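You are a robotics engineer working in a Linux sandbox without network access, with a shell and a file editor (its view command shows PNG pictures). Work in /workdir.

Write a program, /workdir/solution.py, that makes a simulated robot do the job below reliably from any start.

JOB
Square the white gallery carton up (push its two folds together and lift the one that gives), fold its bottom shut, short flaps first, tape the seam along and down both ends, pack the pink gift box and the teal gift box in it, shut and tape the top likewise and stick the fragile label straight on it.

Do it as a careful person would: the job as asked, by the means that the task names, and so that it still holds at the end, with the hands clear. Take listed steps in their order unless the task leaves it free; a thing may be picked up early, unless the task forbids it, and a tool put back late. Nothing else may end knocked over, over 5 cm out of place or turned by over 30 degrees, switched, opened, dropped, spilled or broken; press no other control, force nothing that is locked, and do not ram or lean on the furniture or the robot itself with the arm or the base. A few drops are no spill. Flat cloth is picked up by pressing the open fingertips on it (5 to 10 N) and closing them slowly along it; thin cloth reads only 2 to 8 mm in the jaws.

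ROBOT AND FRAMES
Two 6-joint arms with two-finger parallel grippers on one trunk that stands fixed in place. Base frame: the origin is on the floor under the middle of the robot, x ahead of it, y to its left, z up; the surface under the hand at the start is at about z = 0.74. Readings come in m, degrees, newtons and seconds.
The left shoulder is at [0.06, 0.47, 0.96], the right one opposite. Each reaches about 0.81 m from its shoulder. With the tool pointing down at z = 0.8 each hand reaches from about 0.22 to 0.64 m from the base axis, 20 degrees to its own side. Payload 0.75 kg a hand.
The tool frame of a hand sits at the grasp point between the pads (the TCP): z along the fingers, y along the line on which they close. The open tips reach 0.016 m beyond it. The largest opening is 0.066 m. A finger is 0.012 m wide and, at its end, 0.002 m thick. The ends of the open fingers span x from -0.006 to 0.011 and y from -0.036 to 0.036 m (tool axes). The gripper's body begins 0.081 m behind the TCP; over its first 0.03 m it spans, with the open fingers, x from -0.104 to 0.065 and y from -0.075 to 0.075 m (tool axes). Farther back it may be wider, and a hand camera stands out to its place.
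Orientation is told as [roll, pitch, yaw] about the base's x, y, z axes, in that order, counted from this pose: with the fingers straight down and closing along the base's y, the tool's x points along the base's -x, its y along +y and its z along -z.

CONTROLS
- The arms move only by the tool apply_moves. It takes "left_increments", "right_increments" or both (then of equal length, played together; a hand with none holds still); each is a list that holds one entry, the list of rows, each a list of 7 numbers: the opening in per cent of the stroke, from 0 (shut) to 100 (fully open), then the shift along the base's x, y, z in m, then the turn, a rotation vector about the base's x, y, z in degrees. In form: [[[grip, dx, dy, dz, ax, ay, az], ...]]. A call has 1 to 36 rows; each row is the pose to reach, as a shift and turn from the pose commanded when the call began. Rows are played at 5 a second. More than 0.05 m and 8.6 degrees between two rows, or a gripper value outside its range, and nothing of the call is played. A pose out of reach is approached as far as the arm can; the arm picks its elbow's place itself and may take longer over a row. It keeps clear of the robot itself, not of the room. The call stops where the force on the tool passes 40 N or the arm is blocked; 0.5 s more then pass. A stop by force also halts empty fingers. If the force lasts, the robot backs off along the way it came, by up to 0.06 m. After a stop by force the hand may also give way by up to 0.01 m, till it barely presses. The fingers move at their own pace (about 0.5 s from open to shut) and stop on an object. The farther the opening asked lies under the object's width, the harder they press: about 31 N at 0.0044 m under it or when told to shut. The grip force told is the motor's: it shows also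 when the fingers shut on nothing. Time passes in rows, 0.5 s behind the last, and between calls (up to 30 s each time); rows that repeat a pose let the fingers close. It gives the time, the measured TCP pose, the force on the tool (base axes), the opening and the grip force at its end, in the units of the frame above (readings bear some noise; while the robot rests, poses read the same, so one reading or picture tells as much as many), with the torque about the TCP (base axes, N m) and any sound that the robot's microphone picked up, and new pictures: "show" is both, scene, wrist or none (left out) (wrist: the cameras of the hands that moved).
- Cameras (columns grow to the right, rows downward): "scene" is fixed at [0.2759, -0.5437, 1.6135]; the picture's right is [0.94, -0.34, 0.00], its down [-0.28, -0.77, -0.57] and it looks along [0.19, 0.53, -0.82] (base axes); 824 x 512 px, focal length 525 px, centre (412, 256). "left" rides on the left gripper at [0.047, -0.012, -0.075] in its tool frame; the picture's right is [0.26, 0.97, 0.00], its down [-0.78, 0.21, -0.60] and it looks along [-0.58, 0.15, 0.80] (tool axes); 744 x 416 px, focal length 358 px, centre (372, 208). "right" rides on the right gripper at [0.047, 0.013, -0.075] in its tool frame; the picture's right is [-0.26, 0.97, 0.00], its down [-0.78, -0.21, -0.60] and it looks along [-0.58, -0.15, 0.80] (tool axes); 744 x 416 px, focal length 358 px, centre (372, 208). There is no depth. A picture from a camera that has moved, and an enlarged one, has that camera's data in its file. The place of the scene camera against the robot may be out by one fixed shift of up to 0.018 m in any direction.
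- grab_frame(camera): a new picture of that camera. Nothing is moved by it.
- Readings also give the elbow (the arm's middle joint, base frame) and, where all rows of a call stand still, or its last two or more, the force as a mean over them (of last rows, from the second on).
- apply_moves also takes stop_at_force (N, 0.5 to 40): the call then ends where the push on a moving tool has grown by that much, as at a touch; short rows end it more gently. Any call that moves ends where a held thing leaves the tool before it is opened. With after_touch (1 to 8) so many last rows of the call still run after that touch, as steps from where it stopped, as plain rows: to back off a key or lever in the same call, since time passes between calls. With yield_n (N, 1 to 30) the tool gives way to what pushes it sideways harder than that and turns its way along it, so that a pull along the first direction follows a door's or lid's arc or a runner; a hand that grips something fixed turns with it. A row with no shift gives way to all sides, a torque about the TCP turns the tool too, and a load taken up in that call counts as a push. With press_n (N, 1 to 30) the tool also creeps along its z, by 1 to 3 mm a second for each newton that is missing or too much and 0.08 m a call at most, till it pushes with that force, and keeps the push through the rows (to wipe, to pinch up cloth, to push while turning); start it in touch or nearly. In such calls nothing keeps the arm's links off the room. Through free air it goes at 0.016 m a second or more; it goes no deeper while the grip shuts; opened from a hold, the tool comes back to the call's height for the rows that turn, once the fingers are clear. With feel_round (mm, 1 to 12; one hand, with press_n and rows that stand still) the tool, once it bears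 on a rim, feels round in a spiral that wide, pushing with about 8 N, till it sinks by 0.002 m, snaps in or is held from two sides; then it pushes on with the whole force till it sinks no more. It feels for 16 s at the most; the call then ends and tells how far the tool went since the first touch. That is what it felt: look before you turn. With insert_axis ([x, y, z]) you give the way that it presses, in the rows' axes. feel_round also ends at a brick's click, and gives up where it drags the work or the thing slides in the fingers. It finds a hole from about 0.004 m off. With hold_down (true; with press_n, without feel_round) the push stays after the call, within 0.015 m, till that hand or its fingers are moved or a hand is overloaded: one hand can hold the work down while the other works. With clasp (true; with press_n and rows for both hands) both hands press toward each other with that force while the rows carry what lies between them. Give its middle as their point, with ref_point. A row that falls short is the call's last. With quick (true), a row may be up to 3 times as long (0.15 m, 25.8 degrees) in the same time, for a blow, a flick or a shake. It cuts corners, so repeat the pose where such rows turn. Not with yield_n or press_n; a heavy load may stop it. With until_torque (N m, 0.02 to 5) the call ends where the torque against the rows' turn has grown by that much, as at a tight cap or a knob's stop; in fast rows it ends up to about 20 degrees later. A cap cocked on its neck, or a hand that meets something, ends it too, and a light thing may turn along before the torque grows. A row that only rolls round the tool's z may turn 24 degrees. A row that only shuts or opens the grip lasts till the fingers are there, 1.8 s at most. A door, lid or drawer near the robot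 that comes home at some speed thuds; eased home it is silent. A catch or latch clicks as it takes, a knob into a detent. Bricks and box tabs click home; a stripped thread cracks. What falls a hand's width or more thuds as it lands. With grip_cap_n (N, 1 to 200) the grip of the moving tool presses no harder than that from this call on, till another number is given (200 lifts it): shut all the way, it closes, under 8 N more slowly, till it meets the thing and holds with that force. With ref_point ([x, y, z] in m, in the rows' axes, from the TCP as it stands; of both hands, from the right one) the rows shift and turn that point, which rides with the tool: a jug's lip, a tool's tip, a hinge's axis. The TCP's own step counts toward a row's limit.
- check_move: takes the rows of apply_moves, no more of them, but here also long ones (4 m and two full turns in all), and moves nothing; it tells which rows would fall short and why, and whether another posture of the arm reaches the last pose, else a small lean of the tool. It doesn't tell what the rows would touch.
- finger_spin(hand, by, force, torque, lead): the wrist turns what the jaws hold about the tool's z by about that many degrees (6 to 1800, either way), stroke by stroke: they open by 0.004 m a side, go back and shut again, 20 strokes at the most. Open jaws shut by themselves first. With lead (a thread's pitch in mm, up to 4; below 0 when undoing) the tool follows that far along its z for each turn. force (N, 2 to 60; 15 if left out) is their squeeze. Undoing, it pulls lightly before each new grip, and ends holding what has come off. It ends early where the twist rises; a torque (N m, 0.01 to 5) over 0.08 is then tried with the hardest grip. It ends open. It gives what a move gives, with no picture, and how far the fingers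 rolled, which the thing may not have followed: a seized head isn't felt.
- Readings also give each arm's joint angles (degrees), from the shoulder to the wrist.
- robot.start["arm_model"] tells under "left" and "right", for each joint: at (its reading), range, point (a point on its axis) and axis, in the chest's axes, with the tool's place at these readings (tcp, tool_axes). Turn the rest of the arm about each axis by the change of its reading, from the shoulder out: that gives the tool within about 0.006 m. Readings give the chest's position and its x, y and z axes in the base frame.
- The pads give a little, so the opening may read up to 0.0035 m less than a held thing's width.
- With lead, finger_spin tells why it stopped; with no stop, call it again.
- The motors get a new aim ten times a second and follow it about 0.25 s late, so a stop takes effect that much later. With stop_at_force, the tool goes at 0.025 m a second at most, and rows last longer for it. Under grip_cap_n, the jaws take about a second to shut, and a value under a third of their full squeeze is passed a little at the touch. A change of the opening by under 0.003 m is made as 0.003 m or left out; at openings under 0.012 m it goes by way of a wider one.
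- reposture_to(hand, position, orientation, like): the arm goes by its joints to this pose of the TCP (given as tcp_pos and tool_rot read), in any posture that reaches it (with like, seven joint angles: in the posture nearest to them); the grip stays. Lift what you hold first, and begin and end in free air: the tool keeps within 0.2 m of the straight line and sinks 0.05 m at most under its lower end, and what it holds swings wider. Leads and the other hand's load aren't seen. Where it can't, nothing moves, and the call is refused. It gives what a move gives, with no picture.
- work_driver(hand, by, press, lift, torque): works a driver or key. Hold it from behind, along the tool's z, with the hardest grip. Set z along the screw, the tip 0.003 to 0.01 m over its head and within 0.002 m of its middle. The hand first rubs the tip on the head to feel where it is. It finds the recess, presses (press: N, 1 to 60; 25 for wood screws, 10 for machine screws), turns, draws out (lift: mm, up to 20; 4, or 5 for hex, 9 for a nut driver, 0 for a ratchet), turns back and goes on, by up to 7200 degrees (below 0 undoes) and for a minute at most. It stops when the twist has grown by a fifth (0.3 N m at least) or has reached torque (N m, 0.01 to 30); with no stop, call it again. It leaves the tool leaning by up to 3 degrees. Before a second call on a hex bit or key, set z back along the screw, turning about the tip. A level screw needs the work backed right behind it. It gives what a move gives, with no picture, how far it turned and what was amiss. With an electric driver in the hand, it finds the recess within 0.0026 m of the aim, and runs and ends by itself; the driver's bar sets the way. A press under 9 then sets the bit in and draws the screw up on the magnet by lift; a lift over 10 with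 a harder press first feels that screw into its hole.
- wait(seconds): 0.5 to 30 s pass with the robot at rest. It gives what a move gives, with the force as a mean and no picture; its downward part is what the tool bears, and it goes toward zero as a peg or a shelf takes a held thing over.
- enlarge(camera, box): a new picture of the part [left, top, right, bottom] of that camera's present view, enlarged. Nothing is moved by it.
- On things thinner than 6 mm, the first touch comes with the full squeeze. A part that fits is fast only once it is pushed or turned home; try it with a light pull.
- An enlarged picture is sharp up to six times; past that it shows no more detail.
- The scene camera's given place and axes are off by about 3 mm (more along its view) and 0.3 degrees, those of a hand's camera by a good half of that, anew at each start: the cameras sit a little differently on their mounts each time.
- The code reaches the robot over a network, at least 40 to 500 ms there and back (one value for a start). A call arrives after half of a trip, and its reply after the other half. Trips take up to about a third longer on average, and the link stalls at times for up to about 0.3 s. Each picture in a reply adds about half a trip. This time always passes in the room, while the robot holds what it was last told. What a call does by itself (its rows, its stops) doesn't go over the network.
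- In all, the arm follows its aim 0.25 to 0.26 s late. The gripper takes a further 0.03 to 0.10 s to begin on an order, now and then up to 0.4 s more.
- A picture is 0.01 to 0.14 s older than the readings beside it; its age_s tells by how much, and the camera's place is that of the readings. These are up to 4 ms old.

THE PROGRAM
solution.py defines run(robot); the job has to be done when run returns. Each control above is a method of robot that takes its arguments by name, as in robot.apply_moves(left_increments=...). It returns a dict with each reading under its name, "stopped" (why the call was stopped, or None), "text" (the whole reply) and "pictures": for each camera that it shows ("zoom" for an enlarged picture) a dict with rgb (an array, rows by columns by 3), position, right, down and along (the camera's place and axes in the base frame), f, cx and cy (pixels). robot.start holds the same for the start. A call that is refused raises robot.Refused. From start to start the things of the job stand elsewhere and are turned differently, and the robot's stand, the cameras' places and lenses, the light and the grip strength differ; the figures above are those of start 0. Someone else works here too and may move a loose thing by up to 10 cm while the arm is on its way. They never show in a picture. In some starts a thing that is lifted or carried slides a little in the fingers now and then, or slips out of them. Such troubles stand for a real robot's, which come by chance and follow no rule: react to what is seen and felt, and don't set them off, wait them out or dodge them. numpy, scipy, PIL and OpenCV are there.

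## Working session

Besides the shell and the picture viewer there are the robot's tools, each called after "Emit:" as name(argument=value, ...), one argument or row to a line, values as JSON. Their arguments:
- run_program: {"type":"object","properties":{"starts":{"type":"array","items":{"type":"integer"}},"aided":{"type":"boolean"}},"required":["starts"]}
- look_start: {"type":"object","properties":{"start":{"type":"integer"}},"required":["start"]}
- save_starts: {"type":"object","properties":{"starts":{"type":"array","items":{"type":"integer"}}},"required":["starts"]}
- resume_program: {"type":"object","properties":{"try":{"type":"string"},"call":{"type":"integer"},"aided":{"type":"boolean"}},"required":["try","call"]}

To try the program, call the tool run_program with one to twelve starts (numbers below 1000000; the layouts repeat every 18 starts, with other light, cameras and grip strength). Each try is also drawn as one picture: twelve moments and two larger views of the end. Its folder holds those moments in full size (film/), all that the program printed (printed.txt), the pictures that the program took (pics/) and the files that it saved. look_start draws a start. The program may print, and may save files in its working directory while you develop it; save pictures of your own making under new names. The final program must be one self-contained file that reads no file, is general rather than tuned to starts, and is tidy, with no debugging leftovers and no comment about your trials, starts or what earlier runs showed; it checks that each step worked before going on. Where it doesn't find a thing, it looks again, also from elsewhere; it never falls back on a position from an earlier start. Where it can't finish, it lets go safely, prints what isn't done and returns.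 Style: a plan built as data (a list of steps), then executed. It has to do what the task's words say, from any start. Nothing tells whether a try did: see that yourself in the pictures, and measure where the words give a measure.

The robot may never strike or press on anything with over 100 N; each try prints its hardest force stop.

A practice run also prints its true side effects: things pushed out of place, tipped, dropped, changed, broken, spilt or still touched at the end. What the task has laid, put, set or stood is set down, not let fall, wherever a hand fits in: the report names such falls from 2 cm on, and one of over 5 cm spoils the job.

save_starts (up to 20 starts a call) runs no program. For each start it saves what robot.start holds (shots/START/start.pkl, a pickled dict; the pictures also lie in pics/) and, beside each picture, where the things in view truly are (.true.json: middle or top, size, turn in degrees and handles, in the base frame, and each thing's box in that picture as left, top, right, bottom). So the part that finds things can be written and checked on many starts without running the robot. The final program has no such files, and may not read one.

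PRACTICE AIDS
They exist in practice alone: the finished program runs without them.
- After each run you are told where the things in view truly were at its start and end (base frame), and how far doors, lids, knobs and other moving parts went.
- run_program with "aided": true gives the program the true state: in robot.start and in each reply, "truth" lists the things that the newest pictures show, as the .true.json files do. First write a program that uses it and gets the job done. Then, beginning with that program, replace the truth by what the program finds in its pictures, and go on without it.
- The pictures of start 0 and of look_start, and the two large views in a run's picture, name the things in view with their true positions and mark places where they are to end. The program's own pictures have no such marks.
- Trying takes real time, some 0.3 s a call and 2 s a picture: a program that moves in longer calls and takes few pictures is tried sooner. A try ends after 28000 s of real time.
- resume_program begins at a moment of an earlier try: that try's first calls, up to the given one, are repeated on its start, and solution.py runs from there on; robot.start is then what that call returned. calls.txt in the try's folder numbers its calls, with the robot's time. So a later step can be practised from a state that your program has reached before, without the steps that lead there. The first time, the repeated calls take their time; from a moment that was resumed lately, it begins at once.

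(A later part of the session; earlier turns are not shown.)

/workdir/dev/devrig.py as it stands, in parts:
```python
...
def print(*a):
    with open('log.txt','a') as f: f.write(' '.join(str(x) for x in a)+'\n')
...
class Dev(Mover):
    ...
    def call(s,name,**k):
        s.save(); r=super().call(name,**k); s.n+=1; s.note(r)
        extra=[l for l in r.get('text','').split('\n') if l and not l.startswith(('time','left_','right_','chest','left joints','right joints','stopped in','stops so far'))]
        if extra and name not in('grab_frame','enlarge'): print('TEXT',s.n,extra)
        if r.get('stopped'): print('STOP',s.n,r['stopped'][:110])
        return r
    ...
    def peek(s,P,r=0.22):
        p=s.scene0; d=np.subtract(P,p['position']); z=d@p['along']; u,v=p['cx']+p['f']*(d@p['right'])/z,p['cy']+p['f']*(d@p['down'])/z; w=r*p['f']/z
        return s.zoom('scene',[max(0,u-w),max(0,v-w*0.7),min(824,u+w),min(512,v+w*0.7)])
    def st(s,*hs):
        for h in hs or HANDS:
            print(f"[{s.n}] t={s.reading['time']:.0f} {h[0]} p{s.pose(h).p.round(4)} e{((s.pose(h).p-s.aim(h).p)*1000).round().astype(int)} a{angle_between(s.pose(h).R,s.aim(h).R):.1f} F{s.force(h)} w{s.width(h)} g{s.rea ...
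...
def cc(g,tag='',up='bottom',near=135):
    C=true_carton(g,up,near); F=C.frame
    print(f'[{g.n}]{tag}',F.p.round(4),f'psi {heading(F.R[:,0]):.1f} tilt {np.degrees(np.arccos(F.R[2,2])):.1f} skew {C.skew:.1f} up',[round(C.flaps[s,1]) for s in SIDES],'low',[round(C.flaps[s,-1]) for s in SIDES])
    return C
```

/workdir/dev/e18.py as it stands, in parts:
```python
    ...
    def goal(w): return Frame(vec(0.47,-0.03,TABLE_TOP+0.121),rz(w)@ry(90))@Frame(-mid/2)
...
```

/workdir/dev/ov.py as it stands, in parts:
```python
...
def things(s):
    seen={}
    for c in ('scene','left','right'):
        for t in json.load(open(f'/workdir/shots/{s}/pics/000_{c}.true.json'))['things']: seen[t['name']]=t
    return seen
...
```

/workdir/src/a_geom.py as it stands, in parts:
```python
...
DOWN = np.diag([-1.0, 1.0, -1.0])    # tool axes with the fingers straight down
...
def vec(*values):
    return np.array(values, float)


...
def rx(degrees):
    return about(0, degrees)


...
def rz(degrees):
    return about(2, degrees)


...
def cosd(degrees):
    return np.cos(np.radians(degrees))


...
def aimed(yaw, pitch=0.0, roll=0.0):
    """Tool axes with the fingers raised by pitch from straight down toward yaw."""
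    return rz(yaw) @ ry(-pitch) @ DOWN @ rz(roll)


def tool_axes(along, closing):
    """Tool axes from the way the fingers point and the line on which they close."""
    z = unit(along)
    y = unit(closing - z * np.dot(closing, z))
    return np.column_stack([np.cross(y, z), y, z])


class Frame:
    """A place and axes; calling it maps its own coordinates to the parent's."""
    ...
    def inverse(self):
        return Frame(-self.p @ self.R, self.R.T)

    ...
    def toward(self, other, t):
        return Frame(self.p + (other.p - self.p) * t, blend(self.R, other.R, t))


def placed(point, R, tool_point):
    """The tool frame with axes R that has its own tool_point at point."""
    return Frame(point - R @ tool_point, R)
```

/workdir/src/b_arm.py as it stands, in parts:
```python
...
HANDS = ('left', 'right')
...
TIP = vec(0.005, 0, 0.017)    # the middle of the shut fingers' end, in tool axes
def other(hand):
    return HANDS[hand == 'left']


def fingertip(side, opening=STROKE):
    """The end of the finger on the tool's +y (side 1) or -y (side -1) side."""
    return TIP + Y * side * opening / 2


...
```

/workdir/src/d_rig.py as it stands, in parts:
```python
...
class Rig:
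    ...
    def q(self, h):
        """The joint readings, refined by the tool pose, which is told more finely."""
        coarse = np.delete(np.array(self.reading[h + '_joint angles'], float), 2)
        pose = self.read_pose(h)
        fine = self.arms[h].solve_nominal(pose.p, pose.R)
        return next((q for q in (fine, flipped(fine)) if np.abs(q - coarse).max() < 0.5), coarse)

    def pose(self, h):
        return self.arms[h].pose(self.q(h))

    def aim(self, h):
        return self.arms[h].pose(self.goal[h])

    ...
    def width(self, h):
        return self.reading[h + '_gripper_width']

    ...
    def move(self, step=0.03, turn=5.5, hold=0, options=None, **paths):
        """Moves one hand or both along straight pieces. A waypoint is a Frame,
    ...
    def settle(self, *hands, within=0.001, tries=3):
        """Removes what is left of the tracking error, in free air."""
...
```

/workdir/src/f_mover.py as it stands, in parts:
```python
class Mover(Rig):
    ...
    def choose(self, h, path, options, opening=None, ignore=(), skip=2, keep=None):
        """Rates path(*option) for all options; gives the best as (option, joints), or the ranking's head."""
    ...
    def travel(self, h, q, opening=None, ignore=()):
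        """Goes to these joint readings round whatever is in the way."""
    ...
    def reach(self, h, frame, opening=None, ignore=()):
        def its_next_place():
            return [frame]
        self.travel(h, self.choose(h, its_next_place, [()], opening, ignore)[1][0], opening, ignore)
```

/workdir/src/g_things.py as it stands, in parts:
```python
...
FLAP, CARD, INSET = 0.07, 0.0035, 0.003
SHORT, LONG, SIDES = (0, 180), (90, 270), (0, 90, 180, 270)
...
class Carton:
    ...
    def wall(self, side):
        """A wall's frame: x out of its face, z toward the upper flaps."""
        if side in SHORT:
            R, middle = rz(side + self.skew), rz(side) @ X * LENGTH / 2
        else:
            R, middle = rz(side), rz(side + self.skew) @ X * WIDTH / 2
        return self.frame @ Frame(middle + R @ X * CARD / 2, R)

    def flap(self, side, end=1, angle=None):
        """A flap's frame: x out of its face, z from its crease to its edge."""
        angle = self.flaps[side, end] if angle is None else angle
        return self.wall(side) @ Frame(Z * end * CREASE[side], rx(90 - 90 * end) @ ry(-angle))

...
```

```bash
cd /workdir; cat dev/e14.py; echo ------; cat dev/e18.py; echo -----; cat dev/e19.py; echo -----; cat dev/e26.py; echo ----; cat dev/e16.py; cat dev/dry.py; cat dev/lib.py
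```

```text
def experiment(g):
    g.known(6)
    lead=vec(0.0005,0,0.017); trail=vec(0.01,0,0.017)
    c=np.array(g.truth['carton']['centre']); c[2]=0.74
    def L(x,z,p=28): return placed(c+vec(-0.117+x,-0.01,z),aimed(0,p,0),lead)
    TR=rx(45)@DOWN; low=fingertip(-1)
    def R(th,r,x=-0.1,out=0.0):
        return placed(c+vec(x,-0.1-r*cosd(th)-out*sind(th),0.0035+r*sind(th)-out*cosd(th)),TR,low)
    def R0(y,z): return placed(c+vec(-0.1,-0.237+y,z),TR,low)
    g.repose('right',g.arms['right'].joints([R0(-0.01,0.13)])[0])
    g.repose('left',g.arms['left'].joints([L(-0.01,0.14)])[0])
    g.move(left=(L(-0.008,0.02),0.004),right=R0(-0.008,0.012))
    g.move(left=L(-0.007,0.007),right=R0(-0.006,0.002),step=0.005); g.settle('left','right')
    g.move(left=[L(0.002,0.007),L(0.001,-0.003)],step=0.003)
    g.move(right=R0(0.006,0.001),step=0.003)
    g.move(right=[R(10,0.13,out=0.003),R(20,0.13,out=0.003)]+[R(t,0.127,out=0.004) for t in range(30,71,10)],step=0.01); g.cs('up')
    g.move(right=[R(t,0.127,out=0.004) for t in range(60,14,-5)],step=0.01); g.cs('rest')
    K=Frame(g.truth['carton']['centre'],rz(g.truth['carton']['yaw']+90))+Z*0.0018
    def L2(x,z): return placed(K(x,-0.03,z),K.R@aimed(0,45,0),trail)
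    def R2(th,out=0.0035,r=0.125):
        p=np.interp(th,[20,60,90,150],[75,80,70,25])
        return placed(K(0,-0.1-r*cosd(th)-out*sind(th),r*sind(th)-out*cosd(th)),K.R@aimed(90,p,0),lead)
    g.move(right=[g.aim('right')-Y*0.04,g.aim('right')-Y*0.04+Z*0.08])
    g.move(left=[g.aim('left')+vec(-0.01,0,0.015),(L2(-0.135,0.012),0.066),L2(-0.105,0.008),L2(-0.105,-0.008)],step=0.01); g.st('left'); g.cs()
    th0=g.th()
    g.move(right=[R2(th0,0.01)+vec(0,-0.03,0.05),R2(th0,0.01)-Y*0.03,R2(th0,0.01)]); g.peek(c+Z*0.05)
    for top in (90,110,130,145):
        g.move(right=[R2(t) for t in np.arange(th0,top,6)]+[R2(top)],step=0.015,hold=3); g.cs('held'); g.st('right')
        if top==130: g.peek(c+Z*0.05)
        g.move(right=[R2(t) for t in np.arange(top,top*0.45,-4)],step=0.01,hold=3); g.cs('free'); th0=top*0.45
    g.call('wait',seconds=20); g.cs('later')
------
def experiment(g):
    load_truth(g); g.things['board']=Thing(Frame(vec(0.73,-0.1,TABLE_TOP)),BOARD_SHAPE)
    K=K_of(g); g.things['carton']=tube=Tube(K,g.th())
    g.move(left=[g.aim('left')+vec(-0.02,0,0.015),g.aim('left')+vec(-0.06,0,0.03)],right=[g.aim('right')+vec(0,-0.03,0.03),g.aim('right')+vec(0,-0.08,0.1)])
    g.reach('left',Frame(vec(0.33,0.25,1.0),DOWN)); g.cs()
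    K=K_of(g); th=g.th(); g.things['carton']=tube=Tube(K,th)
    mid=rx(-th)@Y*-WIDTH
    def grip(yaw,s): return Frame(mid+vec(-0.055,0,CARD/2),rz(yaw)@tool_axes(X,Z*s))
    def goal(w): return Frame(vec(0.47,-0.03,TABLE_TOP+0.121),rz(w)@ry(90))@Frame(-mid/2)
    def path(yaw,s,w):
        H=grip(yaw,s); a,b=K@H,goal(w)@H
        return [a-a.R[:,2]*0.1,a,a+Z*0.05]+[(a+Z*0.1).toward(b+Z*0.06,t) for t in np.linspace(0,1,8)]+[b]
    (yaw,s,w),q=g.choose('right',path,[(yaw,s,w) for yaw in (0,15,-15) for s in (1,-1) for w in (90,-90)],opening=0.03,ignore=('carton',)); print(yaw,s,w,q.round())
    P=path(yaw,s,w)
    g.travel('right',q[0],0.04); g.settle('right'); g.move(right=P[1],step=0.015); g.settle('right'); g.st('right'); g.cs()
    g.move(right=0.0,hold=3); g.st('right'); g.cs(); g.peek(K.p+Z*0.08)
    g.move(right=P[2:4],step=0.015); g.st('right'); g.cs()
    g.move(right=P[4:-1],step=0.015,turn=4); g.st('right'); g.cs(); g.peek(K.p+Z*0.15)
    g.move(right=P[-1]+Z*0.002,step=0.008); g.st('right'); g.cs()
    g.move(right=0.03,hold=2); g.move(right=P[-1]+Z*0.12); g.cs(); g.peek(K.p+Z*0.15); print(K_of(g).p,K_of(g).R,goal(w).p)
-----
def experiment(g):
    C=cc(g,near=180)
    T=g.aim('right')-Z*0.12
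    g.move(right=T,step=0.015); g.move(right=0.0,hold=3)
    H=C.frame.inverse()@T; goal=Frame(vec(0.43,-0.08,C.frame.p[2]),rz(120))
    g.move(right=[T+Z*0.012,goal@H+Z*0.012],step=0.015,turn=4); g.move(right=goal@H+Z*0.002,step=0.005); g.move(right=0.03,hold=2); g.move(right=goal@H+Z*0.12); C.frame=goal; C=cc(g,'moved')
    who={'right':180,'left':0}; r=0.032; roll={'right':180,'left':155}; op={'right':0.05,'left':0.0}
    def at(h,a,out=0.0,r=r):
        side=who[h]; F=C.flap(side,1,a); W=C.wall(side)
        R=W.R@aimed(180,np.interp(a,[0,90,135],[25,20,15]),roll[h])
        return placed(F(CARD/2+out,0,r),R,vec(np.interp(a,[60,120],[0.010,0.0005]),0,0.017))
    def path(h): return [at(h,0,0.02)+Z*0.06,at(h,0,0.008)]+[at(h,a) for a in range(0,136,15)]
    for h in ('right','left'):
        def folding(): return path(h)
        _,q=g.choose(h,folding,[()],op[h],ignore=('carton',other(h))); print(q[[0,-1]].round()); g.travel(h,q[0],op[h])
    g.move(**{h:at(h,0,0.008) for h in who},step=0.015); g.settle('left','right'); cc(g); g.peek(C.frame.p+Z*0.1)
    a0=0
    for top in (60,95,120,140):
        g.move(**{h:[at(h,a) for a in np.r_[np.arange(a0,top,8),top]] for h in who},step=0.006,hold=2); cc(g,f'held {top}'); g.st()
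        if top>100: g.peek(C.frame.p+Z*0.1)
        a0=max(0,top-65); g.move(**{h:[at(h,a) for a in np.arange(top,a0,-8)] for h in who},step=0.006,hold=2); cc(g,'free')
-----
def experiment(g):
    C=cc(g); who={'right':180,'left':0}; ref=Carton(C.frame,0.0)
    def at(h,a,s,out=0):
        f=lambda *v:np.interp(a,[0,30,60,90,110,135,160],v); side=who[h]
        R=ref.wall(side).R@aimed(180,f(32,32,32,28,22,10,0),s*90*(1 if side==0 else -1))
        return placed(ref.flap(side,1,a)(CARD/2+out+0.002*cosd(a),0,f(58,58,58,54,50,46,46)/1000)+R@X*-0.005,R,TIP)
    for h in ('right','left'):
        def folding(s): return [at(h,0,s,0.02)+Z*0.04]+[at(h,a,s) for a in range(0,151,15)]
        (s,),q=g.choose(h,folding,[(1,),(-1,)] if h=='right' else [(s,)],0.0,ignore=('carton',other(h))); print(s,q[[0,-1]].round().tolist()); g.travel(h,q[0],0.0)
    g.move(**{h:at(h,0,s,0.008) for h in who},step=0.01); g.settle('left','right'); cc(g); g.st()
    a0=0
    for top in (10,25,45,70,90,110,125,140,155):
        if g.move(**{h:[at(h,a,s) for a in np.r_[np.arange(a0,top,5),top]] for h in who},step=0.006,hold=1): break
        C=cc(g,f'held {top}'); a0=top
        print('    ',*[(h,((g.aim(h)(TIP)-g.pose(h)(TIP))@C.wall(who[h]).R*1000).round(),(C.flap(who[h]).local(g.pose(h)(TIP))*1000).round()) for h in who])
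        if abs(C.skew)>15: break
        if top in(90,155): g.peek(C.frame.p+Z*0.1)
    g.move(**{h:[at(h,a,s) for a in np.arange(a0,a0*0.35,-8)] for h in who},step=0.008,hold=2); cc(g,'free'); g.call('wait',seconds=10); cc(g,'later')
----
def experiment(g):
    g.known(6)
    c=np.array(g.truth['carton']['centre']); c[2]=0.74
    g.repose('right',g.arms['right'].joints([Frame(vec(0.4,-0.4,1.0),DOWN)])[0]); g.pic('right')
    g.repose('left',g.arms['left'].joints([Frame(vec(0.4,0.2,1.0),DOWN)])[0])
    load_truth(g); g.things['carton']=Tube(Frame(c+Z*CARD))
    G=g.things['gun'].frame
    held=Frame(vec(-0.055,GUN_HANDLE_Y,0.0),aimed(0,40,0))   # tool in the gun's frame
    T=G@held; back=T-T.R[:,2]*0.07
    g.reach('right',back); g.move(right=T,step=0.015); g.settle('right'); g.st('right')
    g.move(right=0.0,hold=3); g.st('right'); print(g.truth['red tape gun'])
    del g.things['gun']; g.loads['right']=GUN_SHAPE.at(held.inverse())
    g.move(right=T+Z*0.1,step=0.015); g.st('right'); g.pic('right'); print(g.truth['red tape gun'])
    psi=160
    def gun(p,phi):
        Tv=rz(psi)@X; R=np.column_stack([-Z,-Tv,np.cross(Z,Tv)])@rz(-phi)
        return placed(p,R,GUN_ROLLER)@held
    p0=c+vec(0.07,-0.17,0.0121+ROLLER_RADIUS)
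    g.reach('right',gun(p0+Z*0.04,-20)); g.settle('right'); g.st('right'); g.pic('right'); print(g.truth['red tape gun'])
    g.reach('left',placed(c+vec(0,-0.0,0.04),aimed(-70,40),TIP)); g.move(left=placed(c+vec(0,-0.0,0.002),aimed(-70,40),TIP),step=0.01); g.st('left')
    g.peek(p0+Z*0.1)
    g.move(right=gun(p0-Z*0.005,-20),step=0.005); g.st('right'); g.cs()
    p1=p0+rz(psi)@X*0.12
    g.move(right=gun(p1-Z*0.005,-20),step=0.008); g.st('right'); g.cs(); g.pic('right'); g.peek(p0,0.15); print(list(g.truth))
"dry run of solution.py on an ideal kinematic robot"
import sys,os,pickle,json,glob,runpy,numpy as np,tempfile,traceback
start=int(sys.argv[1]) if len(sys.argv)>1 else 7
os.chdir(tempfile.mkdtemp())
S={'__name__':'sol'}; exec(compile(open('/workdir/solution.py').read(),'/workdir/solution.py','exec'),S)
K={}; exec(open('/workdir/dev/kin.py').read()+open('/workdir/dev/rig.py').read(),K)
st=pickle.load(open(f'/workdir/shots/{start}/start.pkl','rb')); T={}
for x in sorted(glob.glob(f'/workdir/shots/{start}/pics/*.true.json')):
    d=json.load(open(x))
    for t in (d if isinstance(d,list) else d.get('things',d)): T[t['name']]=t
c=T['white gallery carton']['centre']; T['red tape gun']={'name':'red tape gun','centre':[c[0]+0.033,c[1]-0.433,0.769],'yaw':10.0,'tilt':0,'handles':[[c[0]-0.056,c[1]-0.467,0.769]]}
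st['truth']=list(T.values()); pics=st['pictures']
if os.path.exists('/workdir/dev/resume.txt'):
    t,n=open('/workdir/dev/resume.txt').read().split()
    k=pickle.load(open(glob.glob(f'/workdir/runs/{t}*')[0]+f'/st/{n}.pkl','rb')); st={**k['reading'],'pictures':pics,'truth':[]}
Rot=K['Rot']
class R:
    Refused=MemoryError
    def __init__(s):
        s.start=st; s.r={**st,'stopped':None,'text':''}
        s.c={h:(np.array(st[h+'_tcp_pos']),K['rpy2R'](st[h+'_tool_rot'])) for h in ('left','right')}
        if 'k' in globals(): s.c={h:(k['command'][h].p,k['command'][h].R) for h in s.c}
    def put(s,h,p,T,like=None):
        q=K['near_ik'](h,p,T,np.array(s.r[h+'_joint angles'] if like is None else like)); s.c[h]=(p,T)
        s.r[h+'_tcp_pos']=list(p); s.r[h+'_tool_rot']=list(K['R2rpy'](T)); s.r[h+'_joint angles']=list(q)
    def reposture_to(s,hand,position,orientation,like=None): s.put(hand,np.array(position),K['rpy2R'](orientation),like); return dict(s.r)
    def apply_moves(s,**k):
        for h in ('left','right'):
            if h+'_increments' in k:
                p,T=s.c[h]; last=np.zeros(7)
                for w in map(np.array,k[h+'_increments'][0]):
                    assert k.get('quick') or np.linalg.norm((w-last)[1:4])<=0.05 and (Rot.from_rotvec(w[4:],degrees=True)*Rot.from_rotvec(last[4:],degrees=True).inv()).magnitude()<=np.radians(8.6),'row too long'
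                    last=w; s.put(h,p+w[1:4],Rot.from_rotvec(w[4:],degrees=True).as_matrix()@T); s.r[h+'_gripper_width']=w[0]*0.00066
        return dict(s.r)
    def grab_frame(s,camera): return {**s.r,'pictures':pics}
    def enlarge(s,camera,box): return {**s.r,'pictures':{'zoom':pics[camera]}}
    def wait(s,seconds): return dict(s.r)
try: S['run'](R()); print('dry ok')
except Exception as e:
    tb=traceback.extract_tb(e.__traceback__); print('DRY FAIL',repr(e)); [print('  ',f.lineno,f.line[:150]) for f in tb[1:3]]
L=open('log.txt').read() if os.path.exists('log.txt') else ''
print(L if len(sys.argv)>2 else ''.join(l+'\n' for l in L.split('\n') if l.startswith(('TROUBLE','DRY'))),end='')
"loads the sources for offline use"
import glob,pickle,builtins,json,sys,os
for _f in sorted(glob.glob('/workdir/src/[a-y]_*.py')): exec(compile(open(_f).read(),_f,'exec'))
_print=print
exec(open('/workdir/dev/devrig.py').read()); print=_print
def state(run,n): return pickle.load(open(glob.glob(f'/workdir/runs/{run}*')[0]+f'/st/{n}.pkl','rb'))
def rig(run,n):
    g=Dev.__new__(Dev); g.__dict__.update(state(run,n)); return g
from PIL import Image
def loadpic(path):
    p=json.load(open(path[:-4]+'.json')); p['rgb']=np.array(Image.open(path).convert('RGB')); return p
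def views(run):
    "(call number, camera, View) of all grab_frame pictures of a run"
    d=glob.glob(f'/workdir/runs/{run}*')[0]; out=[]
    files=[f for f in sorted(glob.glob(d+'/pics/*.png')) if not os.path.basename(f).startswith('000')]
    calls=[int(l.split()[0]) for l in open(d+'/calls.txt') if 'grab_frame' in l or 'enlarge' in l]
    for f,n in zip(files,calls[-len(files):]):
        cam=f.split('_')[-1][:-4]; g=rig(run,n); g.__dict__.setdefault('scene_errors',np.zeros(6))
        out.append((n,cam,g.view('scene' if cam=='zoom' else cam,loadpic(f))))
    return out
def plan_view(v,F,xr,yr,res=0.0005,grid=0.02):
    xs=np.arange(xr[0],xr[1],res); ys=np.arange(yr[1],yr[0],-res); P=F(np.stack([*np.meshgrid(xs,ys),np.zeros((len(ys),len(xs)))],-1))
    im=v.sample(v.rgb,P).copy()
    if grid:
        for x in np.arange(np.ceil(xr[0]/grid),xr[1]/grid)*grid:
            u=int(round((x-xr[0])/res)); im[::3,min(u,len(xs)-1)]=(0,255,255); cv2.putText(im,f'{x*1000:.0f}',(u+1,10),0,0.35,(0,0,255))
        for y in np.arange(np.ceil(yr[0]/grid),yr[1]/grid)*grid:
            u=int(round((yr[1]-y)/res)); im[min(u,len(ys)-1),::3]=(0,255,255); cv2.putText(im,f'{y*1000:.0f}',(1,u-2),0,0.35,(0,0,255))
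    return im
def show(ims,cols=1,name='m'):
    h=max(i.shape[0] for i in ims); w=max(i.shape[1] for i in ims); rows=-(-len(ims)//cols); M=np.zeros((rows*h,cols*w,3),np.uint8)
    for k,i in enumerate(ims): M[k//cols*h:k//cols*h+i.shape[0],k%cols*w:k%cols*w+i.shape[1]]=i if i.ndim==3 else i[...,None]
    Image.fromarray(M).save(f'/workdir/pics/{name}.png')
```

View /workdir/start0/pics/000_scene.png

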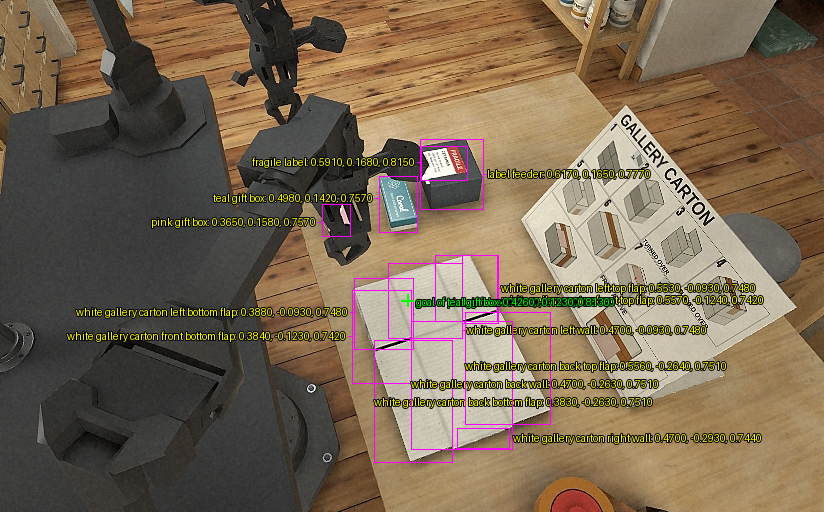

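```bash
cd /workdir; cat > dev/e27.py <<'EOF'
def experiment(g):
    C=cc(g)
    def pinch(side,s,lean,a): return C.flap(side,1,a)@Frame(vec(0,0,0.06),rx(lean)@tool_axes(-Z,X*s))
    def prebend(side,s,lean): return [pinch(side,s,lean,0)+Z*0.05]+[pinch(side,s,lean,a) for a in range(0,51,10)]
    (side,s,lean),q=g.choose('right',prebend,[(side,s,lean) for lean in (0,15,-15) for side in (180,0) for s in (1,-1)],0.03,ignore=('carton',)); print(side,s,lean,q[[0,-1]].round().tolist())
    P=prebend(side,s,lean)
    g.travel('right',q[0],0.03); g.settle('right'); g.move(right=P[1],step=0.015); g.settle('right'); g.move(right=0.0,hold=3,options=dict(grip_cap_n=20)); cc(g,'pinched'); g.st('right')
    g.move(right=P[2:],step=0.008,turn=4,hold=2); cc(g,'bent'); g.st('right'); g.peek(C.frame.p+Z*0.1)
    g.move(right=[pinch(side,s,lean,a) for a in (40,28)],step=0.008,turn=4); g.move(right=0.03,hold=2); T=g.aim('right'); g.move(right=T-T.R[:,2]*0.06); C=cc(g,'free')
    who={'right':180,'left':0}
    def at(h,a,s,out=0):
        f=lambda *v:np.interp(a,[0,30,60,90,110,135,160],v); side=who[h]
        R=C.wall(side).R@aimed(180,f(32,25,15,8,4,0,0),s*90); op=f(50,55,62,62,55,38,20)/1000
        inner=np.sign(R[:,1]@-C.wall(side).R[:,0])
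        return placed(C.flap(side,1,a)(CARD/2+out+0.002*max(0,cosd(a)),0,f(56,56,54,50,47,42,38)/1000)+R@X*-0.01,R,fingertip(inner,op)),op
    S={}
    for h in ('right','left'):
        a0=C.flaps[who[h],1]
        def folding(s): return [at(h,a0,s,0.02)[0]+Z*0.04]+[at(h,a,s)[0] for a in np.linspace(a0,160,10)]
        (S[h],),q=g.choose(h,folding,[(1,),(-1,)],0.06,ignore=('carton',other(h))); print(S,q[[0,-1]].round().tolist()); g.travel(h,q[0],0.05)
    A={h:C.flaps[who[h],1] for h in who}
    g.move(**{h:at(h,A[h],S[h],0.008) for h in who},step=0.01); g.settle('left','right'); cc(g); g.st()
    for top in (35,55,75,95,115,135,150,160):
        n=max(2,int((top-min(A.values()))/5))
        if g.move(**{h:[at(h,a,S[h]) for a in np.linspace(A[h],top,n+1)[1:]] for h in who},step=0.006,hold=1): break
        D=cc(g,f'held {top}'); A={h:top for h in who}
        print('    ',*[(h,((g.aim(h)(TIP)-g.pose(h)(TIP))@C.wall(who[h]).R*1000).round(),g.width(h),g.reading[h+'_gripper_force']) for h in who])
        if abs(D.skew)>20: break
        if top in(95,160): g.peek(C.frame.p+Z*0.1)
    g.move(**{h:[at(h,a,S[h]) for a in np.arange(top,top*0.4,-8)] for h in who},step=0.008,hold=2); cc(g,'free'); g.call('wait',seconds=10); cc(g,'later')
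EOF
V=v dev/mk dev/e27.py 038 50 | cut -c1-220 | grep -v '^    \|held'; python3 - <<'EOF'
import json,glob
for x in glob.glob('/workdir/shots/6/pics/*scene*.true.json'):
    d=json.load(open(x))
    for t in (d if isinstance(d,list) else d.get('things',d)):
        if 'left' in t['name'] or 'label' in t['name']: print(t)
EOF
```

```text
dry ok
[50] [ 0.4311 -0.0821  0.861 ] psi 120.7 tilt 0.0 skew -12.2 up [0, -1, 0, 0] low [0, -1, 0, 1]
180 1 15 [[38.0, 23.0, 68.0, -7.0, 75.0, -161.0], [57.0, 49.0, 49.0, -51.0, 100.0, -151.0]]
[59]pinched [ 0.4311 -0.0821  0.861 ] psi 120.7 tilt 0.0 skew -12.2 up [0, -1, 0, 0] low [0, -1, 0, 1]
[59] t=142 r p[ 0.4833 -0.1708  0.9732] e[ 1 -1  5] a0.6 F[ -8.5 -14.9  -7.4] w0.0 g0.1
[60]bent [ 0.4311 -0.0821  0.861 ] psi 120.7 tilt 0.0 skew -12.2 up [0, -1, 0, 0] low [0, -1, 0, 1]
[60] t=142 r p[ 0.468  -0.1253  0.9509] e[0 1 4] a0.4 F[ -8.5 -14.9  -7.4] w0.0 g0.1
[64]free [ 0.4311 -0.0821  0.861 ] psi 120.7 tilt 0.0 skew -12.2 up [0, -1, 0, 0] low [0, -1, 0, 1]
{'right': 1} [[18.0, 33.0, 59.0, 29.0, 90.0, -2.0], [36.0, 41.0, 61.0, -3.0, 79.0, 16.0]]
{'right': 1, 'left': 1} [[49.0, 11.0, 93.0, 18.0, 48.0, -119.0], [55.0, 48.0, 46.0, 3.0, 86.0, -106.0]]
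[70] [ 0.4311 -0.0821  0.861 ] psi 120.7 tilt 0.0 skew -12.2 up [0, -1, 0, 0] low [0, -1, 0, 1]
[70] t=142 l p[0.3542 0.0397 0.9674] e[ 2 -1  2] a0.4 F[ 1.1 -1.4 -0.1] w0.05003333333333333 g0.0
[70] t=142 r p[ 0.51   -0.2044  0.9651] e[0 0 0] a0.1 F[ -8.5 -14.9  -7.4] w0.049999999999999996 g0.1
[81]free [ 0.4311 -0.0821  0.861 ] psi 120.7 tilt 0.0 skew -12.2 up [0, -1, 0, 0] low [0, -1, 0, 1]
[82]later [ 0.4311 -0.0821  0.861 ] psi 120.7 tilt 0.0 skew -12.2 up [0, -1, 0, 0] low [0, -1, 0, 1]
end call 82
{'name': 'fragile label', 'centre': [0.585, 0.26, 0.815], 'size': [0.076, 0.114, 0.0], 'yaw': -93.0, 'tilt': 0, 'foot_top_z': [0.814, 0.816], 'box': [401, 155, 465, 189]}
{'name': 'white gallery carton left bottom flap', 'centre': [0.388, 0.01, 0.748], 'handles': [[0.36, -0.012, 0.749]], 'moves': 'turns', 'axis': [0.0, -1.0, 0.03], 'pivot': [0.423, 0.01, 0.748], 'now': 0.0, 'shut_open': [90.0, 0.0], 'box': [341, 280, 396, 351]}
{'name': 'label feeder', 'centre': [0.611, 0.259, 0.777], 'size': [0.12, 0.118, 0.075], 'yaw': -93.0, 'tilt': 0, 'foot_top_z': [0.74, 0.815], 'box': [411, 147, 481, 219]}
{'name': 'white gallery carton left wall', 'centre': [0.47, 0.01, 0.748], 'moves': 'turns', 'axis': [-1.0, 0.0, 0.0], 'pivot': [0.47, -0.06, 0.749], 'now': 2.0, 'shut_open': [90.0, 0.0], 'box': [377, 268, 448, 341]}
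{'name': 'white gallery carton left top flap', 'centre': [0.552, 0.01, 0.748], 'handles': [[0.58, 0.01, 0.748]], 'moves': 'turns', 'axis': [0.0, 1.0, -0.03], 'pivot': [0.517, 0.01, 0.748], 'now': 0.0, 'shut_open': [90.0, 0.0], 'box': [426, 261, 485, 328]}
```

Emit:
resume_program(
  try="038_start6",
  call=50,
  aided=true,
)

```text
start 6: the program ran to its end; ended at 206 s after 26 calls; force stops 0; side effects: none; picture: runs/045_start6/film.png
truly, at the start (base frame, m): white gallery carton middle [0.47, -0.02, 0.742], turned -90.0 degrees; pink gift box middle [0.379, 0.22, 0.757], turned -93.0 degrees; white gallery carton inside top [0.425, -0.02, 0.813], turned -90.0 degrees; teal gift box middle [0.473, 0.229, 0.757], turned -105.0 degrees; fragile label middle [0.585, 0.26, 0.815], turned -93.0 degrees; white gallery carton front bottom flap middle [0.384, -0.02, 0.742], turned to 0.0 degrees (shut 90.0, open 0.0); white gallery carton left bottom flap middle [0.388, 0.01, 0.748], turned to 0.0 degrees (shut 90.0, open 0.0); white gallery carton back bottom flap middle [0.384, -0.16, 0.751], turned to 0.0 degrees (shut 90.0, open 0.0); label feeder middle [0.611, 0.259, 0.777], turned -93.0 degrees; white gallery carton right bottom flap middle [0.388, -0.19, 0.744], turned to -0.0 degrees (shut 90.0, open 0.0); white gallery carton left wall middle [0.47, 0.01, 0.748], turned to 2.0 degrees (shut 90.0, open 0.0); white gallery carton back wall middle [0.47, -0.16, 0.751], turned to 178.0 degrees (shut 90.0, open 0.0); white gallery carton right wall middle [0.47, -0.19, 0.744], turned to 2.0 degrees (shut 90.0, open 0.0); white gallery carton left top flap middle [0.552, 0.01, 0.748], turned to 0.0 degrees (shut 90.0, open 0.0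); white gallery carton front top flap middle [0.556, -0.02, 0.742], turned to 0.0 degrees (shut 90.0, open 0.0); white gallery carton back top flap middle [0.556, -0.16, 0.751], turned to 0.0 degrees (shut 90.0, open 0.0)
truly, at the end (base frame, m): white gallery carton middle [0.501, -0.043, 0.861], turned 119.0 degrees; pink gift box middle [0.379, 0.22, 0.757], turned -93.0 degrees; white gallery carton inside top [0.438, -0.078, 0.906], turned 119.0 degrees; teal gift box middle [0.473, 0.229, 0.757], turned -105.0 degrees; fragile label middle [0.585, 0.26, 0.815], turned -93.0 degrees; white gallery carton right bottom flap middle [0.403, -0.016, 0.918], turned to 73.8 degrees (shut 90.0, open 0.0); white gallery carton left bottom flap middle [0.47, -0.133, 0.916], turned to 76.9 degrees (shut 90.0, open 0.0); white gallery carton left wall middle [0.485, -0.164, 0.861], turned to 87.2 degrees (shut 90.0, open 0.0); white gallery carton right wall middle [0.388, 0.015, 0.861], turned to 87.2 degrees (shut 90.0, open 0.0); white gallery carton back bottom flap middle [0.371, -0.107, 0.948], turned to -1.5 degrees (shut 90.0, open 0.0); white gallery carton front bottom flap middle [0.502, -0.043, 0.948], turned to -1.5 degrees (shut 90.0, open 0.0); white gallery carton back wall middle [0.372, -0.106, 0.861], turned to 92.8 degrees (shut 90.0, open 0.0); white gallery carton right top flap middle [0.388, 0.015, 0.779], turned to -0.0 degrees (shut 90.0, open 0.0); white gallery carton left top flap middle [0.485, -0.164, 0.779], turned to 0.0 degrees (shut 90.0, open 0.0); white gallery carton back top flap middle [0.372, -0.106, 0.775], turned to 0.2 degrees (shut 90.0, open 0.0); white gallery carton front top flap middle [0.501, -0.044, 0.775], turned to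 0.8 degrees (shut 90.0, open 0.0)
truly, parts that move: white gallery carton front bottom flap turns from 90 (shut) to 0 (open) degrees: 0 at the start, -7.4 to 0 on the way, -1.5 at the end; white gallery carton left bottom flap turns from 90 (shut) to 0 (open) degrees: 0 at the start, -0.5 to 140.9 on the way, 76.9 at the end; white gallery carton back bottom flap turns from 90 (shut) to 0 (open) degrees: 0 at the start, -4.2 to 0 on the way, -1.5 at the end; white gallery carton right bottom flap turns from 90 (shut) to 0 (open) degrees: -0 at the start, -0 to 138.1 on the way, 73.8 at the end; white gallery carton left wall turns from 90 (shut) to 0 (open) degrees: 2 at the start, 2 to 87.2 on the way, 87.2 at the end; white gallery carton back wall turns from 90 (shut) to 0 (open) degrees: 178 at the start, 92.8 to 178 on the way, 92.8 at the end; white gallery carton right wall turns from 90 (shut) to 0 (open) degrees: 2 at the start, 2 to 87.2 on the way, 87.2 at the end; white gallery carton left top flap turns from 90 (shut) to 0 (open) degrees: 0 at the start, 0 to 0 on the way, 0 at the end
```

```bash
cd /workdir; dev/see 3 3 0.55
```

```text
[50] [ 0.4311 -0.0821  0.861 ] psi 120.7 tilt 0.0 skew -12.2 up [0, -1, 0, 0] low [0, -1, 0, 1]
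180 1 15 [[38.0, 23.0, 68.0, -7.0, 75.0, -161.0], [57.0, 49.0, 49.0, -51.0, 100.0, -151.0]]
[55]pinched [ 0.4311 -0.0821  0.862 ] psi 120.7 tilt 0.0 skew -12.2 up [0, -1, 0, 0] low [0, -1, 0, 1]
[55] t=151 r p[ 0.4833 -0.1701  0.9668] e[ 1  0 -1] a0.2 F[1.5 2.2 7.8] w0.0026 g19.6
[56]bent [ 0.4314 -0.079   0.8622] psi 120.7 tilt 0.6 skew -11.4 up [0, -1, 42, -7] low [0, 0, 0, 1]
[56] t=155 r p[ 0.4699 -0.1277  0.9511] e[ 2 -2  5] a0.9 F[ -8.9 -16.9   0.6] w0.0034 g20.3
[60]free [ 0.4352 -0.0765  0.861 ] psi 117.3 tilt 0.0 skew -8.4 up [0, -1, 19, -2] low [0, 0, 0, 1]
{'right': 1} [[22.0, 33.0, 55.0, 25.0, 91.0, 3.0], [37.0, 41.0, 60.0, -2.0, 79.0, 16.0]]
{'right': 1, 'left': 1} [[48.0, 11.0, 93.0, 19.0, 49.0, -120.0], [54.0, 48.0, 47.0, 3.0, 86.0, -106.0]]
[66] [ 0.4352 -0.0765  0.861 ] psi 117.3 tilt 0.0 skew -8.4 up [0, -1, 19, -2] low [0, 0, 0, 1]
[66] t=178 l p[0.3625 0.0492 0.9656] e[1 1 0] a0.2 F[ 2.2 -0.6 -4.7] w0.05 g0.0
[66] t=178 r p[ 0.5033 -0.1835  0.9665] e[ 0  1 -1] a0.1 F[-11.8  -5.2  -1.5] w0.0526 g0.0
[67]held 35 [ 0.4402 -0.0842  0.861 ] psi 118.6 tilt 0.0 skew -7.4 up [22, -1, 35, -2] low [0, 0, 0, 1]
     ('right', array([-7., -1.,  0.]), 0.0549, 0.1) ('left', array([ 1.,  2., -6.]), 0.0553, 0.2)
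[68]held 55 [ 0.4408 -0.0837  0.861 ] psi 119.4 tilt 0.0 skew -6.8 up [39, -2, 50, -4] low [0, 0, 0, 2]
     ('right', array([-8., -2., -4.]), 0.0598, 0.1) ('left', array([  2.,   4., -11.]), 0.0609, 0.0)
[69]held 75 [ 0.4415 -0.0822  0.861 ] psi 119.9 tilt 0.0 skew -6.0 up [55, -4, 65, -7] low [0, -1, 0, 2]
     ('right', array([-5., -3., -9.]), 0.0623, 0.0) ('left', array([  4.,   6., -16.]), 0.0612, 0.5)
[70]held 95 [ 0.443  -0.0794  0.861 ] psi 119.9 tilt 0.0 skew -3.1 up [76, -2, 81, -3] low [0, -2, 0, 3]
     ('right', array([  3.,  -1., -12.]), 0.0598, 0.6) ('left', array([  3.,   6., -13.]), 0.0616, 1.4)
[72]held 115 [ 0.4412 -0.0797  0.861 ] psi 119.9 tilt 0.0 skew -2.8 up [91, -2, 106, -2] low [0, -1, 0, 2]
     ('right', array([ 2., -1., -4.]), 0.0517, 0.9) ('left', array([  5.,   3., -17.]), 0.052, 1.3)
[73]held 135 [ 0.4378 -0.076   0.861 ] psi 119.4 tilt 0.0 skew -3.0 up [119, -2, 126, -2] low [0, 0, 0, 1]
     ('right', array([ 4.,  0., -5.]), 0.0386, 0.4) ('left', array([  5.,   1., -10.]), 0.0392, 2.0)
STOP 74 stopped in row 4 (right hand): the held thing left the tool; the commanded pose is now the measured one
[75]free [ 0.4364 -0.0743  0.861 ] psi 118.6 tilt 0.0 skew -2.8 up [74, -2, 77, -2] low [0, 0, 0, 1]
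[76]later [ 0.4364 -0.0743  0.861 ] psi 118.6 tilt 0.0 skew -2.8 up [74, -2, 77, -2] low [0, 0, 0, 1]
end call 76
```

View /workdir/pics/m.png

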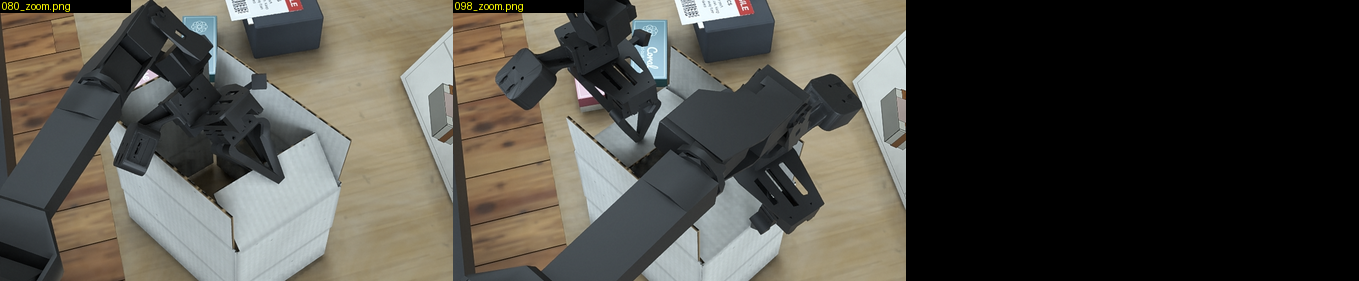

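```bash
cd /workdir
cat > dev/e28.py <<'EOF'
def experiment(g):
    C=cc(g); who={'right':180,'left':0}; S={'right':1,'left':1}
    def at(h,a,s,out=0):
        f=lambda *v:np.interp(a,[0,30,60,90,110,135,160,175],v); side=who[h]
        R=C.wall(side).R@aimed(180,f(32,25,15,8,4,0,0,0),s*90); op=f(50,55,62,62,55,38,20,10)/1000
        inner=np.sign(R[:,1]@-C.wall(side).R[:,0])
        return placed(C.flap(side,1,a)(CARD/2+out+0.002*max(0,cosd(a)),0,f(56,56,54,50,47,42,38,36)/1000)+R@X*-0.01,R,fingertip(inner,op)),op
    a0=140
    for top in (155,170):
        for _ in range(3):
            if not g.move(**{h:[at(h,a,S[h]) for a in np.linspace(a0,top,4)] for h in who},step=0.006,hold=2): break
        D=cc(g,f'held {top}')
        print('    ',*[(h,((g.aim(h)(TIP)-g.pose(h)(TIP))@C.wall(who[h]).R*1000).round(),g.width(h),g.reading[h+'_gripper_force']) for h in who])
        if top==170: g.peek(C.frame.p+Z*0.1)
        for _ in range(3):
            if not g.move(**{h:[at(h,a,S[h]) for a in np.arange(top,70,-8)] for h in who},step=0.008,hold=2): break
        cc(g,'free'); a0=90
    g.move(**{h:g.aim(h)+Z*0.08 for h in who}); C=cc(g)
EOF
dev/mk dev/e28.py 045 74
```

```text
dry ok
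```

Emit:
resume_program(
  try="045_start6",
  call=74,
  aided=true,
)

```text
start 6: the program ran to its end; ended at 213 s after 8 calls; force stops 0; side effects: none; picture: runs/046_start6/film.png
truly, at the start (base frame, m): white gallery carton middle [0.47, -0.02, 0.742], turned -90.0 degrees; pink gift box middle [0.379, 0.22, 0.757], turned -93.0 degrees; white gallery carton inside top [0.425, -0.02, 0.813], turned -90.0 degrees; teal gift box middle [0.473, 0.229, 0.757], turned -105.0 degrees; fragile label middle [0.585, 0.26, 0.815], turned -93.0 degrees; white gallery carton front bottom flap middle [0.384, -0.02, 0.742], turned to 0.0 degrees (shut 90.0, open 0.0); white gallery carton left bottom flap middle [0.388, 0.01, 0.748], turned to 0.0 degrees (shut 90.0, open 0.0); white gallery carton back bottom flap middle [0.384, -0.16, 0.751], turned to 0.0 degrees (shut 90.0, open 0.0); label feeder middle [0.611, 0.259, 0.777], turned -93.0 degrees; white gallery carton right bottom flap middle [0.388, -0.19, 0.744], turned to -0.0 degrees (shut 90.0, open 0.0); white gallery carton left wall middle [0.47, 0.01, 0.748], turned to 2.0 degrees (shut 90.0, open 0.0); white gallery carton back wall middle [0.47, -0.16, 0.751], turned to 178.0 degrees (shut 90.0, open 0.0); white gallery carton right wall middle [0.47, -0.19, 0.744], turned to 2.0 degrees (shut 90.0, open 0.0); white gallery carton left top flap middle [0.552, 0.01, 0.748], turned to 0.0 degrees (shut 90.0, open 0.0); white gallery carton front top flap middle [0.556, -0.02, 0.742], turned to 0.0 degrees (shut 90.0, open 0.0); white gallery carton back top flap middle [0.556, -0.16, 0.751], turned to 0.0 degrees (shut 90.0, open 0.0)
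truly, at the end (base frame, m): white gallery carton middle [0.504, -0.045, 0.861], turned 115.0 degrees; pink gift box middle [0.379, 0.22, 0.757], turned -93.0 degrees; teal gift box middle [0.473, 0.229, 0.757], turned -105.0 degrees; fragile label middle [0.585, 0.26, 0.815], turned -93.0 degrees; white gallery carton left bottom flap middle [0.468, -0.133, 0.899], turned to 105.8 degrees (shut 90.0, open 0.0); white gallery carton front bottom flap middle [0.505, -0.045, 0.948], turned to -1.4 degrees (shut 90.0, open 0.0); white gallery carton back bottom flap middle [0.37, -0.1, 0.948], turned to -1.4 degrees (shut 90.0, open 0.0); white gallery carton right bottom flap middle [0.408, -0.012, 0.898], turned to 106.4 degrees (shut 90.0, open 0.0); white gallery carton left wall middle [0.481, -0.165, 0.861], turned to 87.1 degrees (shut 90.0, open 0.0); white gallery carton right wall middle [0.395, 0.02, 0.861], turned to 87.1 degrees (shut 90.0, open 0.0); white gallery carton back wall middle [0.371, -0.1, 0.861], turned to 92.9 degrees (shut 90.0, open 0.0); white gallery carton left top flap middle [0.481, -0.165, 0.779], turned to 0.0 degrees (shut 90.0, open 0.0); white gallery carton right top flap middle [0.395, 0.02, 0.779], turned to -0.0 degrees (shut 90.0, open 0.0); white gallery carton front top flap middle [0.504, -0.046, 0.775], turned to 1.0 degrees (shut 90.0, open 0.0); white gallery carton back top flap middle [0.372, -0.1, 0.775], turned to 0.5 degrees (shut 90.0, open 0.0); carton leaflet middle [0.84, -0.116, 0.873], turned -96.0 degrees
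truly, parts that move: white gallery carton front bottom flap turns from 90 (shut) to 0 (open) degrees: 0 at the start, -7.4 to 0 on the way, -1.4 at the end; white gallery carton left bottom flap turns from 90 (shut) to 0 (open) degrees: 0 at the start, -0.5 to 160.2 on the way, 105.8 at the end; white gallery carton back bottom flap turns from 90 (shut) to 0 (open) degrees: 0 at the start, -4.2 to 0 on the way, -1.4 at the end; white gallery carton right bottom flap turns from 90 (shut) to 0 (open) degrees: -0 at the start, -0 to 168.9 on the way, 106.4 at the end; white gallery carton left wall turns from 90 (shut) to 0 (open) degrees: 2 at the start, 2 to 89.1 on the way, 87.1 at the end; white gallery carton back wall turns from 90 (shut) to 0 (open) degrees: 178 at the start, 90.9 to 178 on the way, 92.9 at the end; white gallery carton right wall turns from 90 (shut) to 0 (open) degrees: 2 at the start, 2 to 89.1 on the way, 87.1 at the end; white gallery carton left top flap turns from 90 (shut) to 0 (open) degrees: 0 at the start, 0 to 0 on the way, 0 at the end
```

```bash
cd /workdir; cat $(dev/last)/log.txt
```

```text
[74] [ 0.437  -0.0744  0.861 ] psi 118.6 tilt 0.0 skew -3.6 up [138, -2, 141, -2] low [0, 0, 0, 1]
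[75]held 155 [ 0.438  -0.0744  0.861 ] psi 118.6 tilt 0.0 skew -3.6 up [145, -2, 148, -2] low [0, 0, 0, 1]
     ('right', array([ 3.,  1., -2.]), 0.0232, 2.8) ('left', array([ 4., -1., -6.]), 0.0234, 1.5)
[76]free [ 0.4392 -0.0747  0.861 ] psi 118.1 tilt 0.0 skew -2.8 up [81, -2, 82, -2] low [0, 0, 0, 1]
STOP 77 stopped in row 12 (left hand): the held thing left the tool; the commanded pose is now the measured one
STOP 78 stopped in row 16 (left hand): the held thing left the tool; the commanded pose is now the measured one
[79]held 170 [ 0.4391 -0.0745  0.861 ] psi 116.1 tilt 0.0 skew -0.9 up [169, -1, 159, -1] low [0, 0, 0, 1]
     ('right', array([ 2.,  1., -5.]), 0.0145, 2.7) ('left', array([ 1.,  0., -3.]), 0.0132, 1.1)
[81]free [ 0.4375 -0.0718  0.861 ] psi 114.8 tilt 0.0 skew -2.9 up [106, -1, 106, -1] low [0, 0, 0, 1]
[82] [ 0.4375 -0.0718  0.861 ] psi 114.8 tilt 0.0 skew -2.9 up [106, -1, 106, -1] low [0, 0, 0, 1]
end call 82
```

```bash
cd /workdir
cat > dev/e29.py <<'EOF'
def shift(g,goal,h='right'):
    C=g.things['carton']
    def pinch(side,s,lean,u): return C.frame.inverse()@C.flap(side)@Frame(vec(0,u,0.045),rx(lean)@tool_axes(-Z,X*s))
    def carrying(*o):
        H=pinch(*o); a,b=C.frame@H,goal@H
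        return [a+Z*0.06,a]+[(a+Z*0.012).toward(b+Z*0.012,t) for t in np.linspace(0,1,5)]+[b+Z*0.002,b+Z*0.06]
    o,q=g.choose(h,carrying,[(side,s,lean,0) for lean in (0,20,-20,40,-40) for side in LONG for s in (1,-1)],0.03,ignore=('carton',)); print(o)
    P=carrying(*o); g.travel(h,q[0],0.03); g.settle(h); g.move(**{h:P[1]},step=0.015); g.move(**{h:0.0},hold=3,options=dict(grip_cap_n=20))
    g.move(**{h:P[2:-2]},step=0.015,turn=4); g.move(**{h:P[-2]},step=0.005); g.move(**{h:0.03},hold=2); g.move(**{h:P[-1]}); C.frame=goal
def experiment(g):
    g.move(**{h:g.aim(h)+Z*0.09 for h in HANDS}); g.reach('left',Frame(vec(0.33,0.25,1.0),DOWN)); C=cc(g)
    shift(g,Frame(vec(0.45,-0.08,0.861),rz(160))); C=cc(g,'moved')
    who={'right':90,'left':270}
    def at(h,a,s,yaw,out=0):
        f=lambda *v:np.interp(a,[0,45,90],v); side=who[h]
        R=C.wall(side).R@aimed(180+yaw,f(50,45,40),s)
        return placed(C.flap(side,1,a)(CARD/2+out+0.001,0,f(56,52,48)/1000),R,TIP)
    O={}
    for h in ('right','left'):
        def folding(*o): return [at(h,0,*o,0.02)+Z*0.02]+[at(h,a,*o) for a in range(0,91,15)]
        O[h],q=g.choose(h,folding,[(s,yaw) for yaw in (0,20,-20,35,-35) for s in (0,90,-90,180)],0.0,ignore=('carton',other(h))); print(O,q[[0,-1]].round().tolist()); g.travel(h,q[0],0.0)
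    g.move(**{h:at(h,0,*O[h],0.006) for h in who},step=0.01); g.settle('left','right'); cc(g); a0=0
    for top in (10,20,35,60,85,95):
        if g.move(**{h:[at(h,a,*O[h]) for a in np.r_[np.arange(a0,top,5),top]] for h in who},step=0.006,hold=1): break
        cc(g,f'held {top}'); a0=top
        print('    ',*[(h,((g.aim(h)(TIP)-g.pose(h)(TIP))@C.wall(who[h]).R*1000).round()) for h in who])
        if top in(35,95): g.peek(C.frame.p+Z*0.1)
EOF
V=v dev/mk dev/e29.py 045 76 | cut -c1-220 | grep -v '^    \|held'
```

```text
dry ok
[78] [ 0.4364 -0.0743  0.861 ] psi 118.6 tilt 0.0 skew -2.8 up [74, -2, 77, -2] low [0, 0, 0, 1]
(90, 1, 0, 0)
[88]moved [ 0.45  -0.08   0.861] psi 160.0 tilt 0.0 skew -2.8 up [74, -2, 77, -2] low [0, 0, 0, 1]
{'right': (0, 0)} [[27.0, 1.0, 115.0, 54.0, 39.0, -82.0], [37.0, 18.0, 101.0, 38.0, 34.0, -63.0]]
{'right': (0, 0), 'left': (-90, 20)} [[33.0, 37.0, 61.0, 51.0, 61.0, 17.0], [42.0, 49.0, 47.0, 37.0, 60.0, 32.0]]
[94] [ 0.45  -0.08   0.861] psi 160.0 tilt 0.0 skew -2.8 up [74, -2, 77, -2] low [0, 0, 0, 1]
end call 102
```

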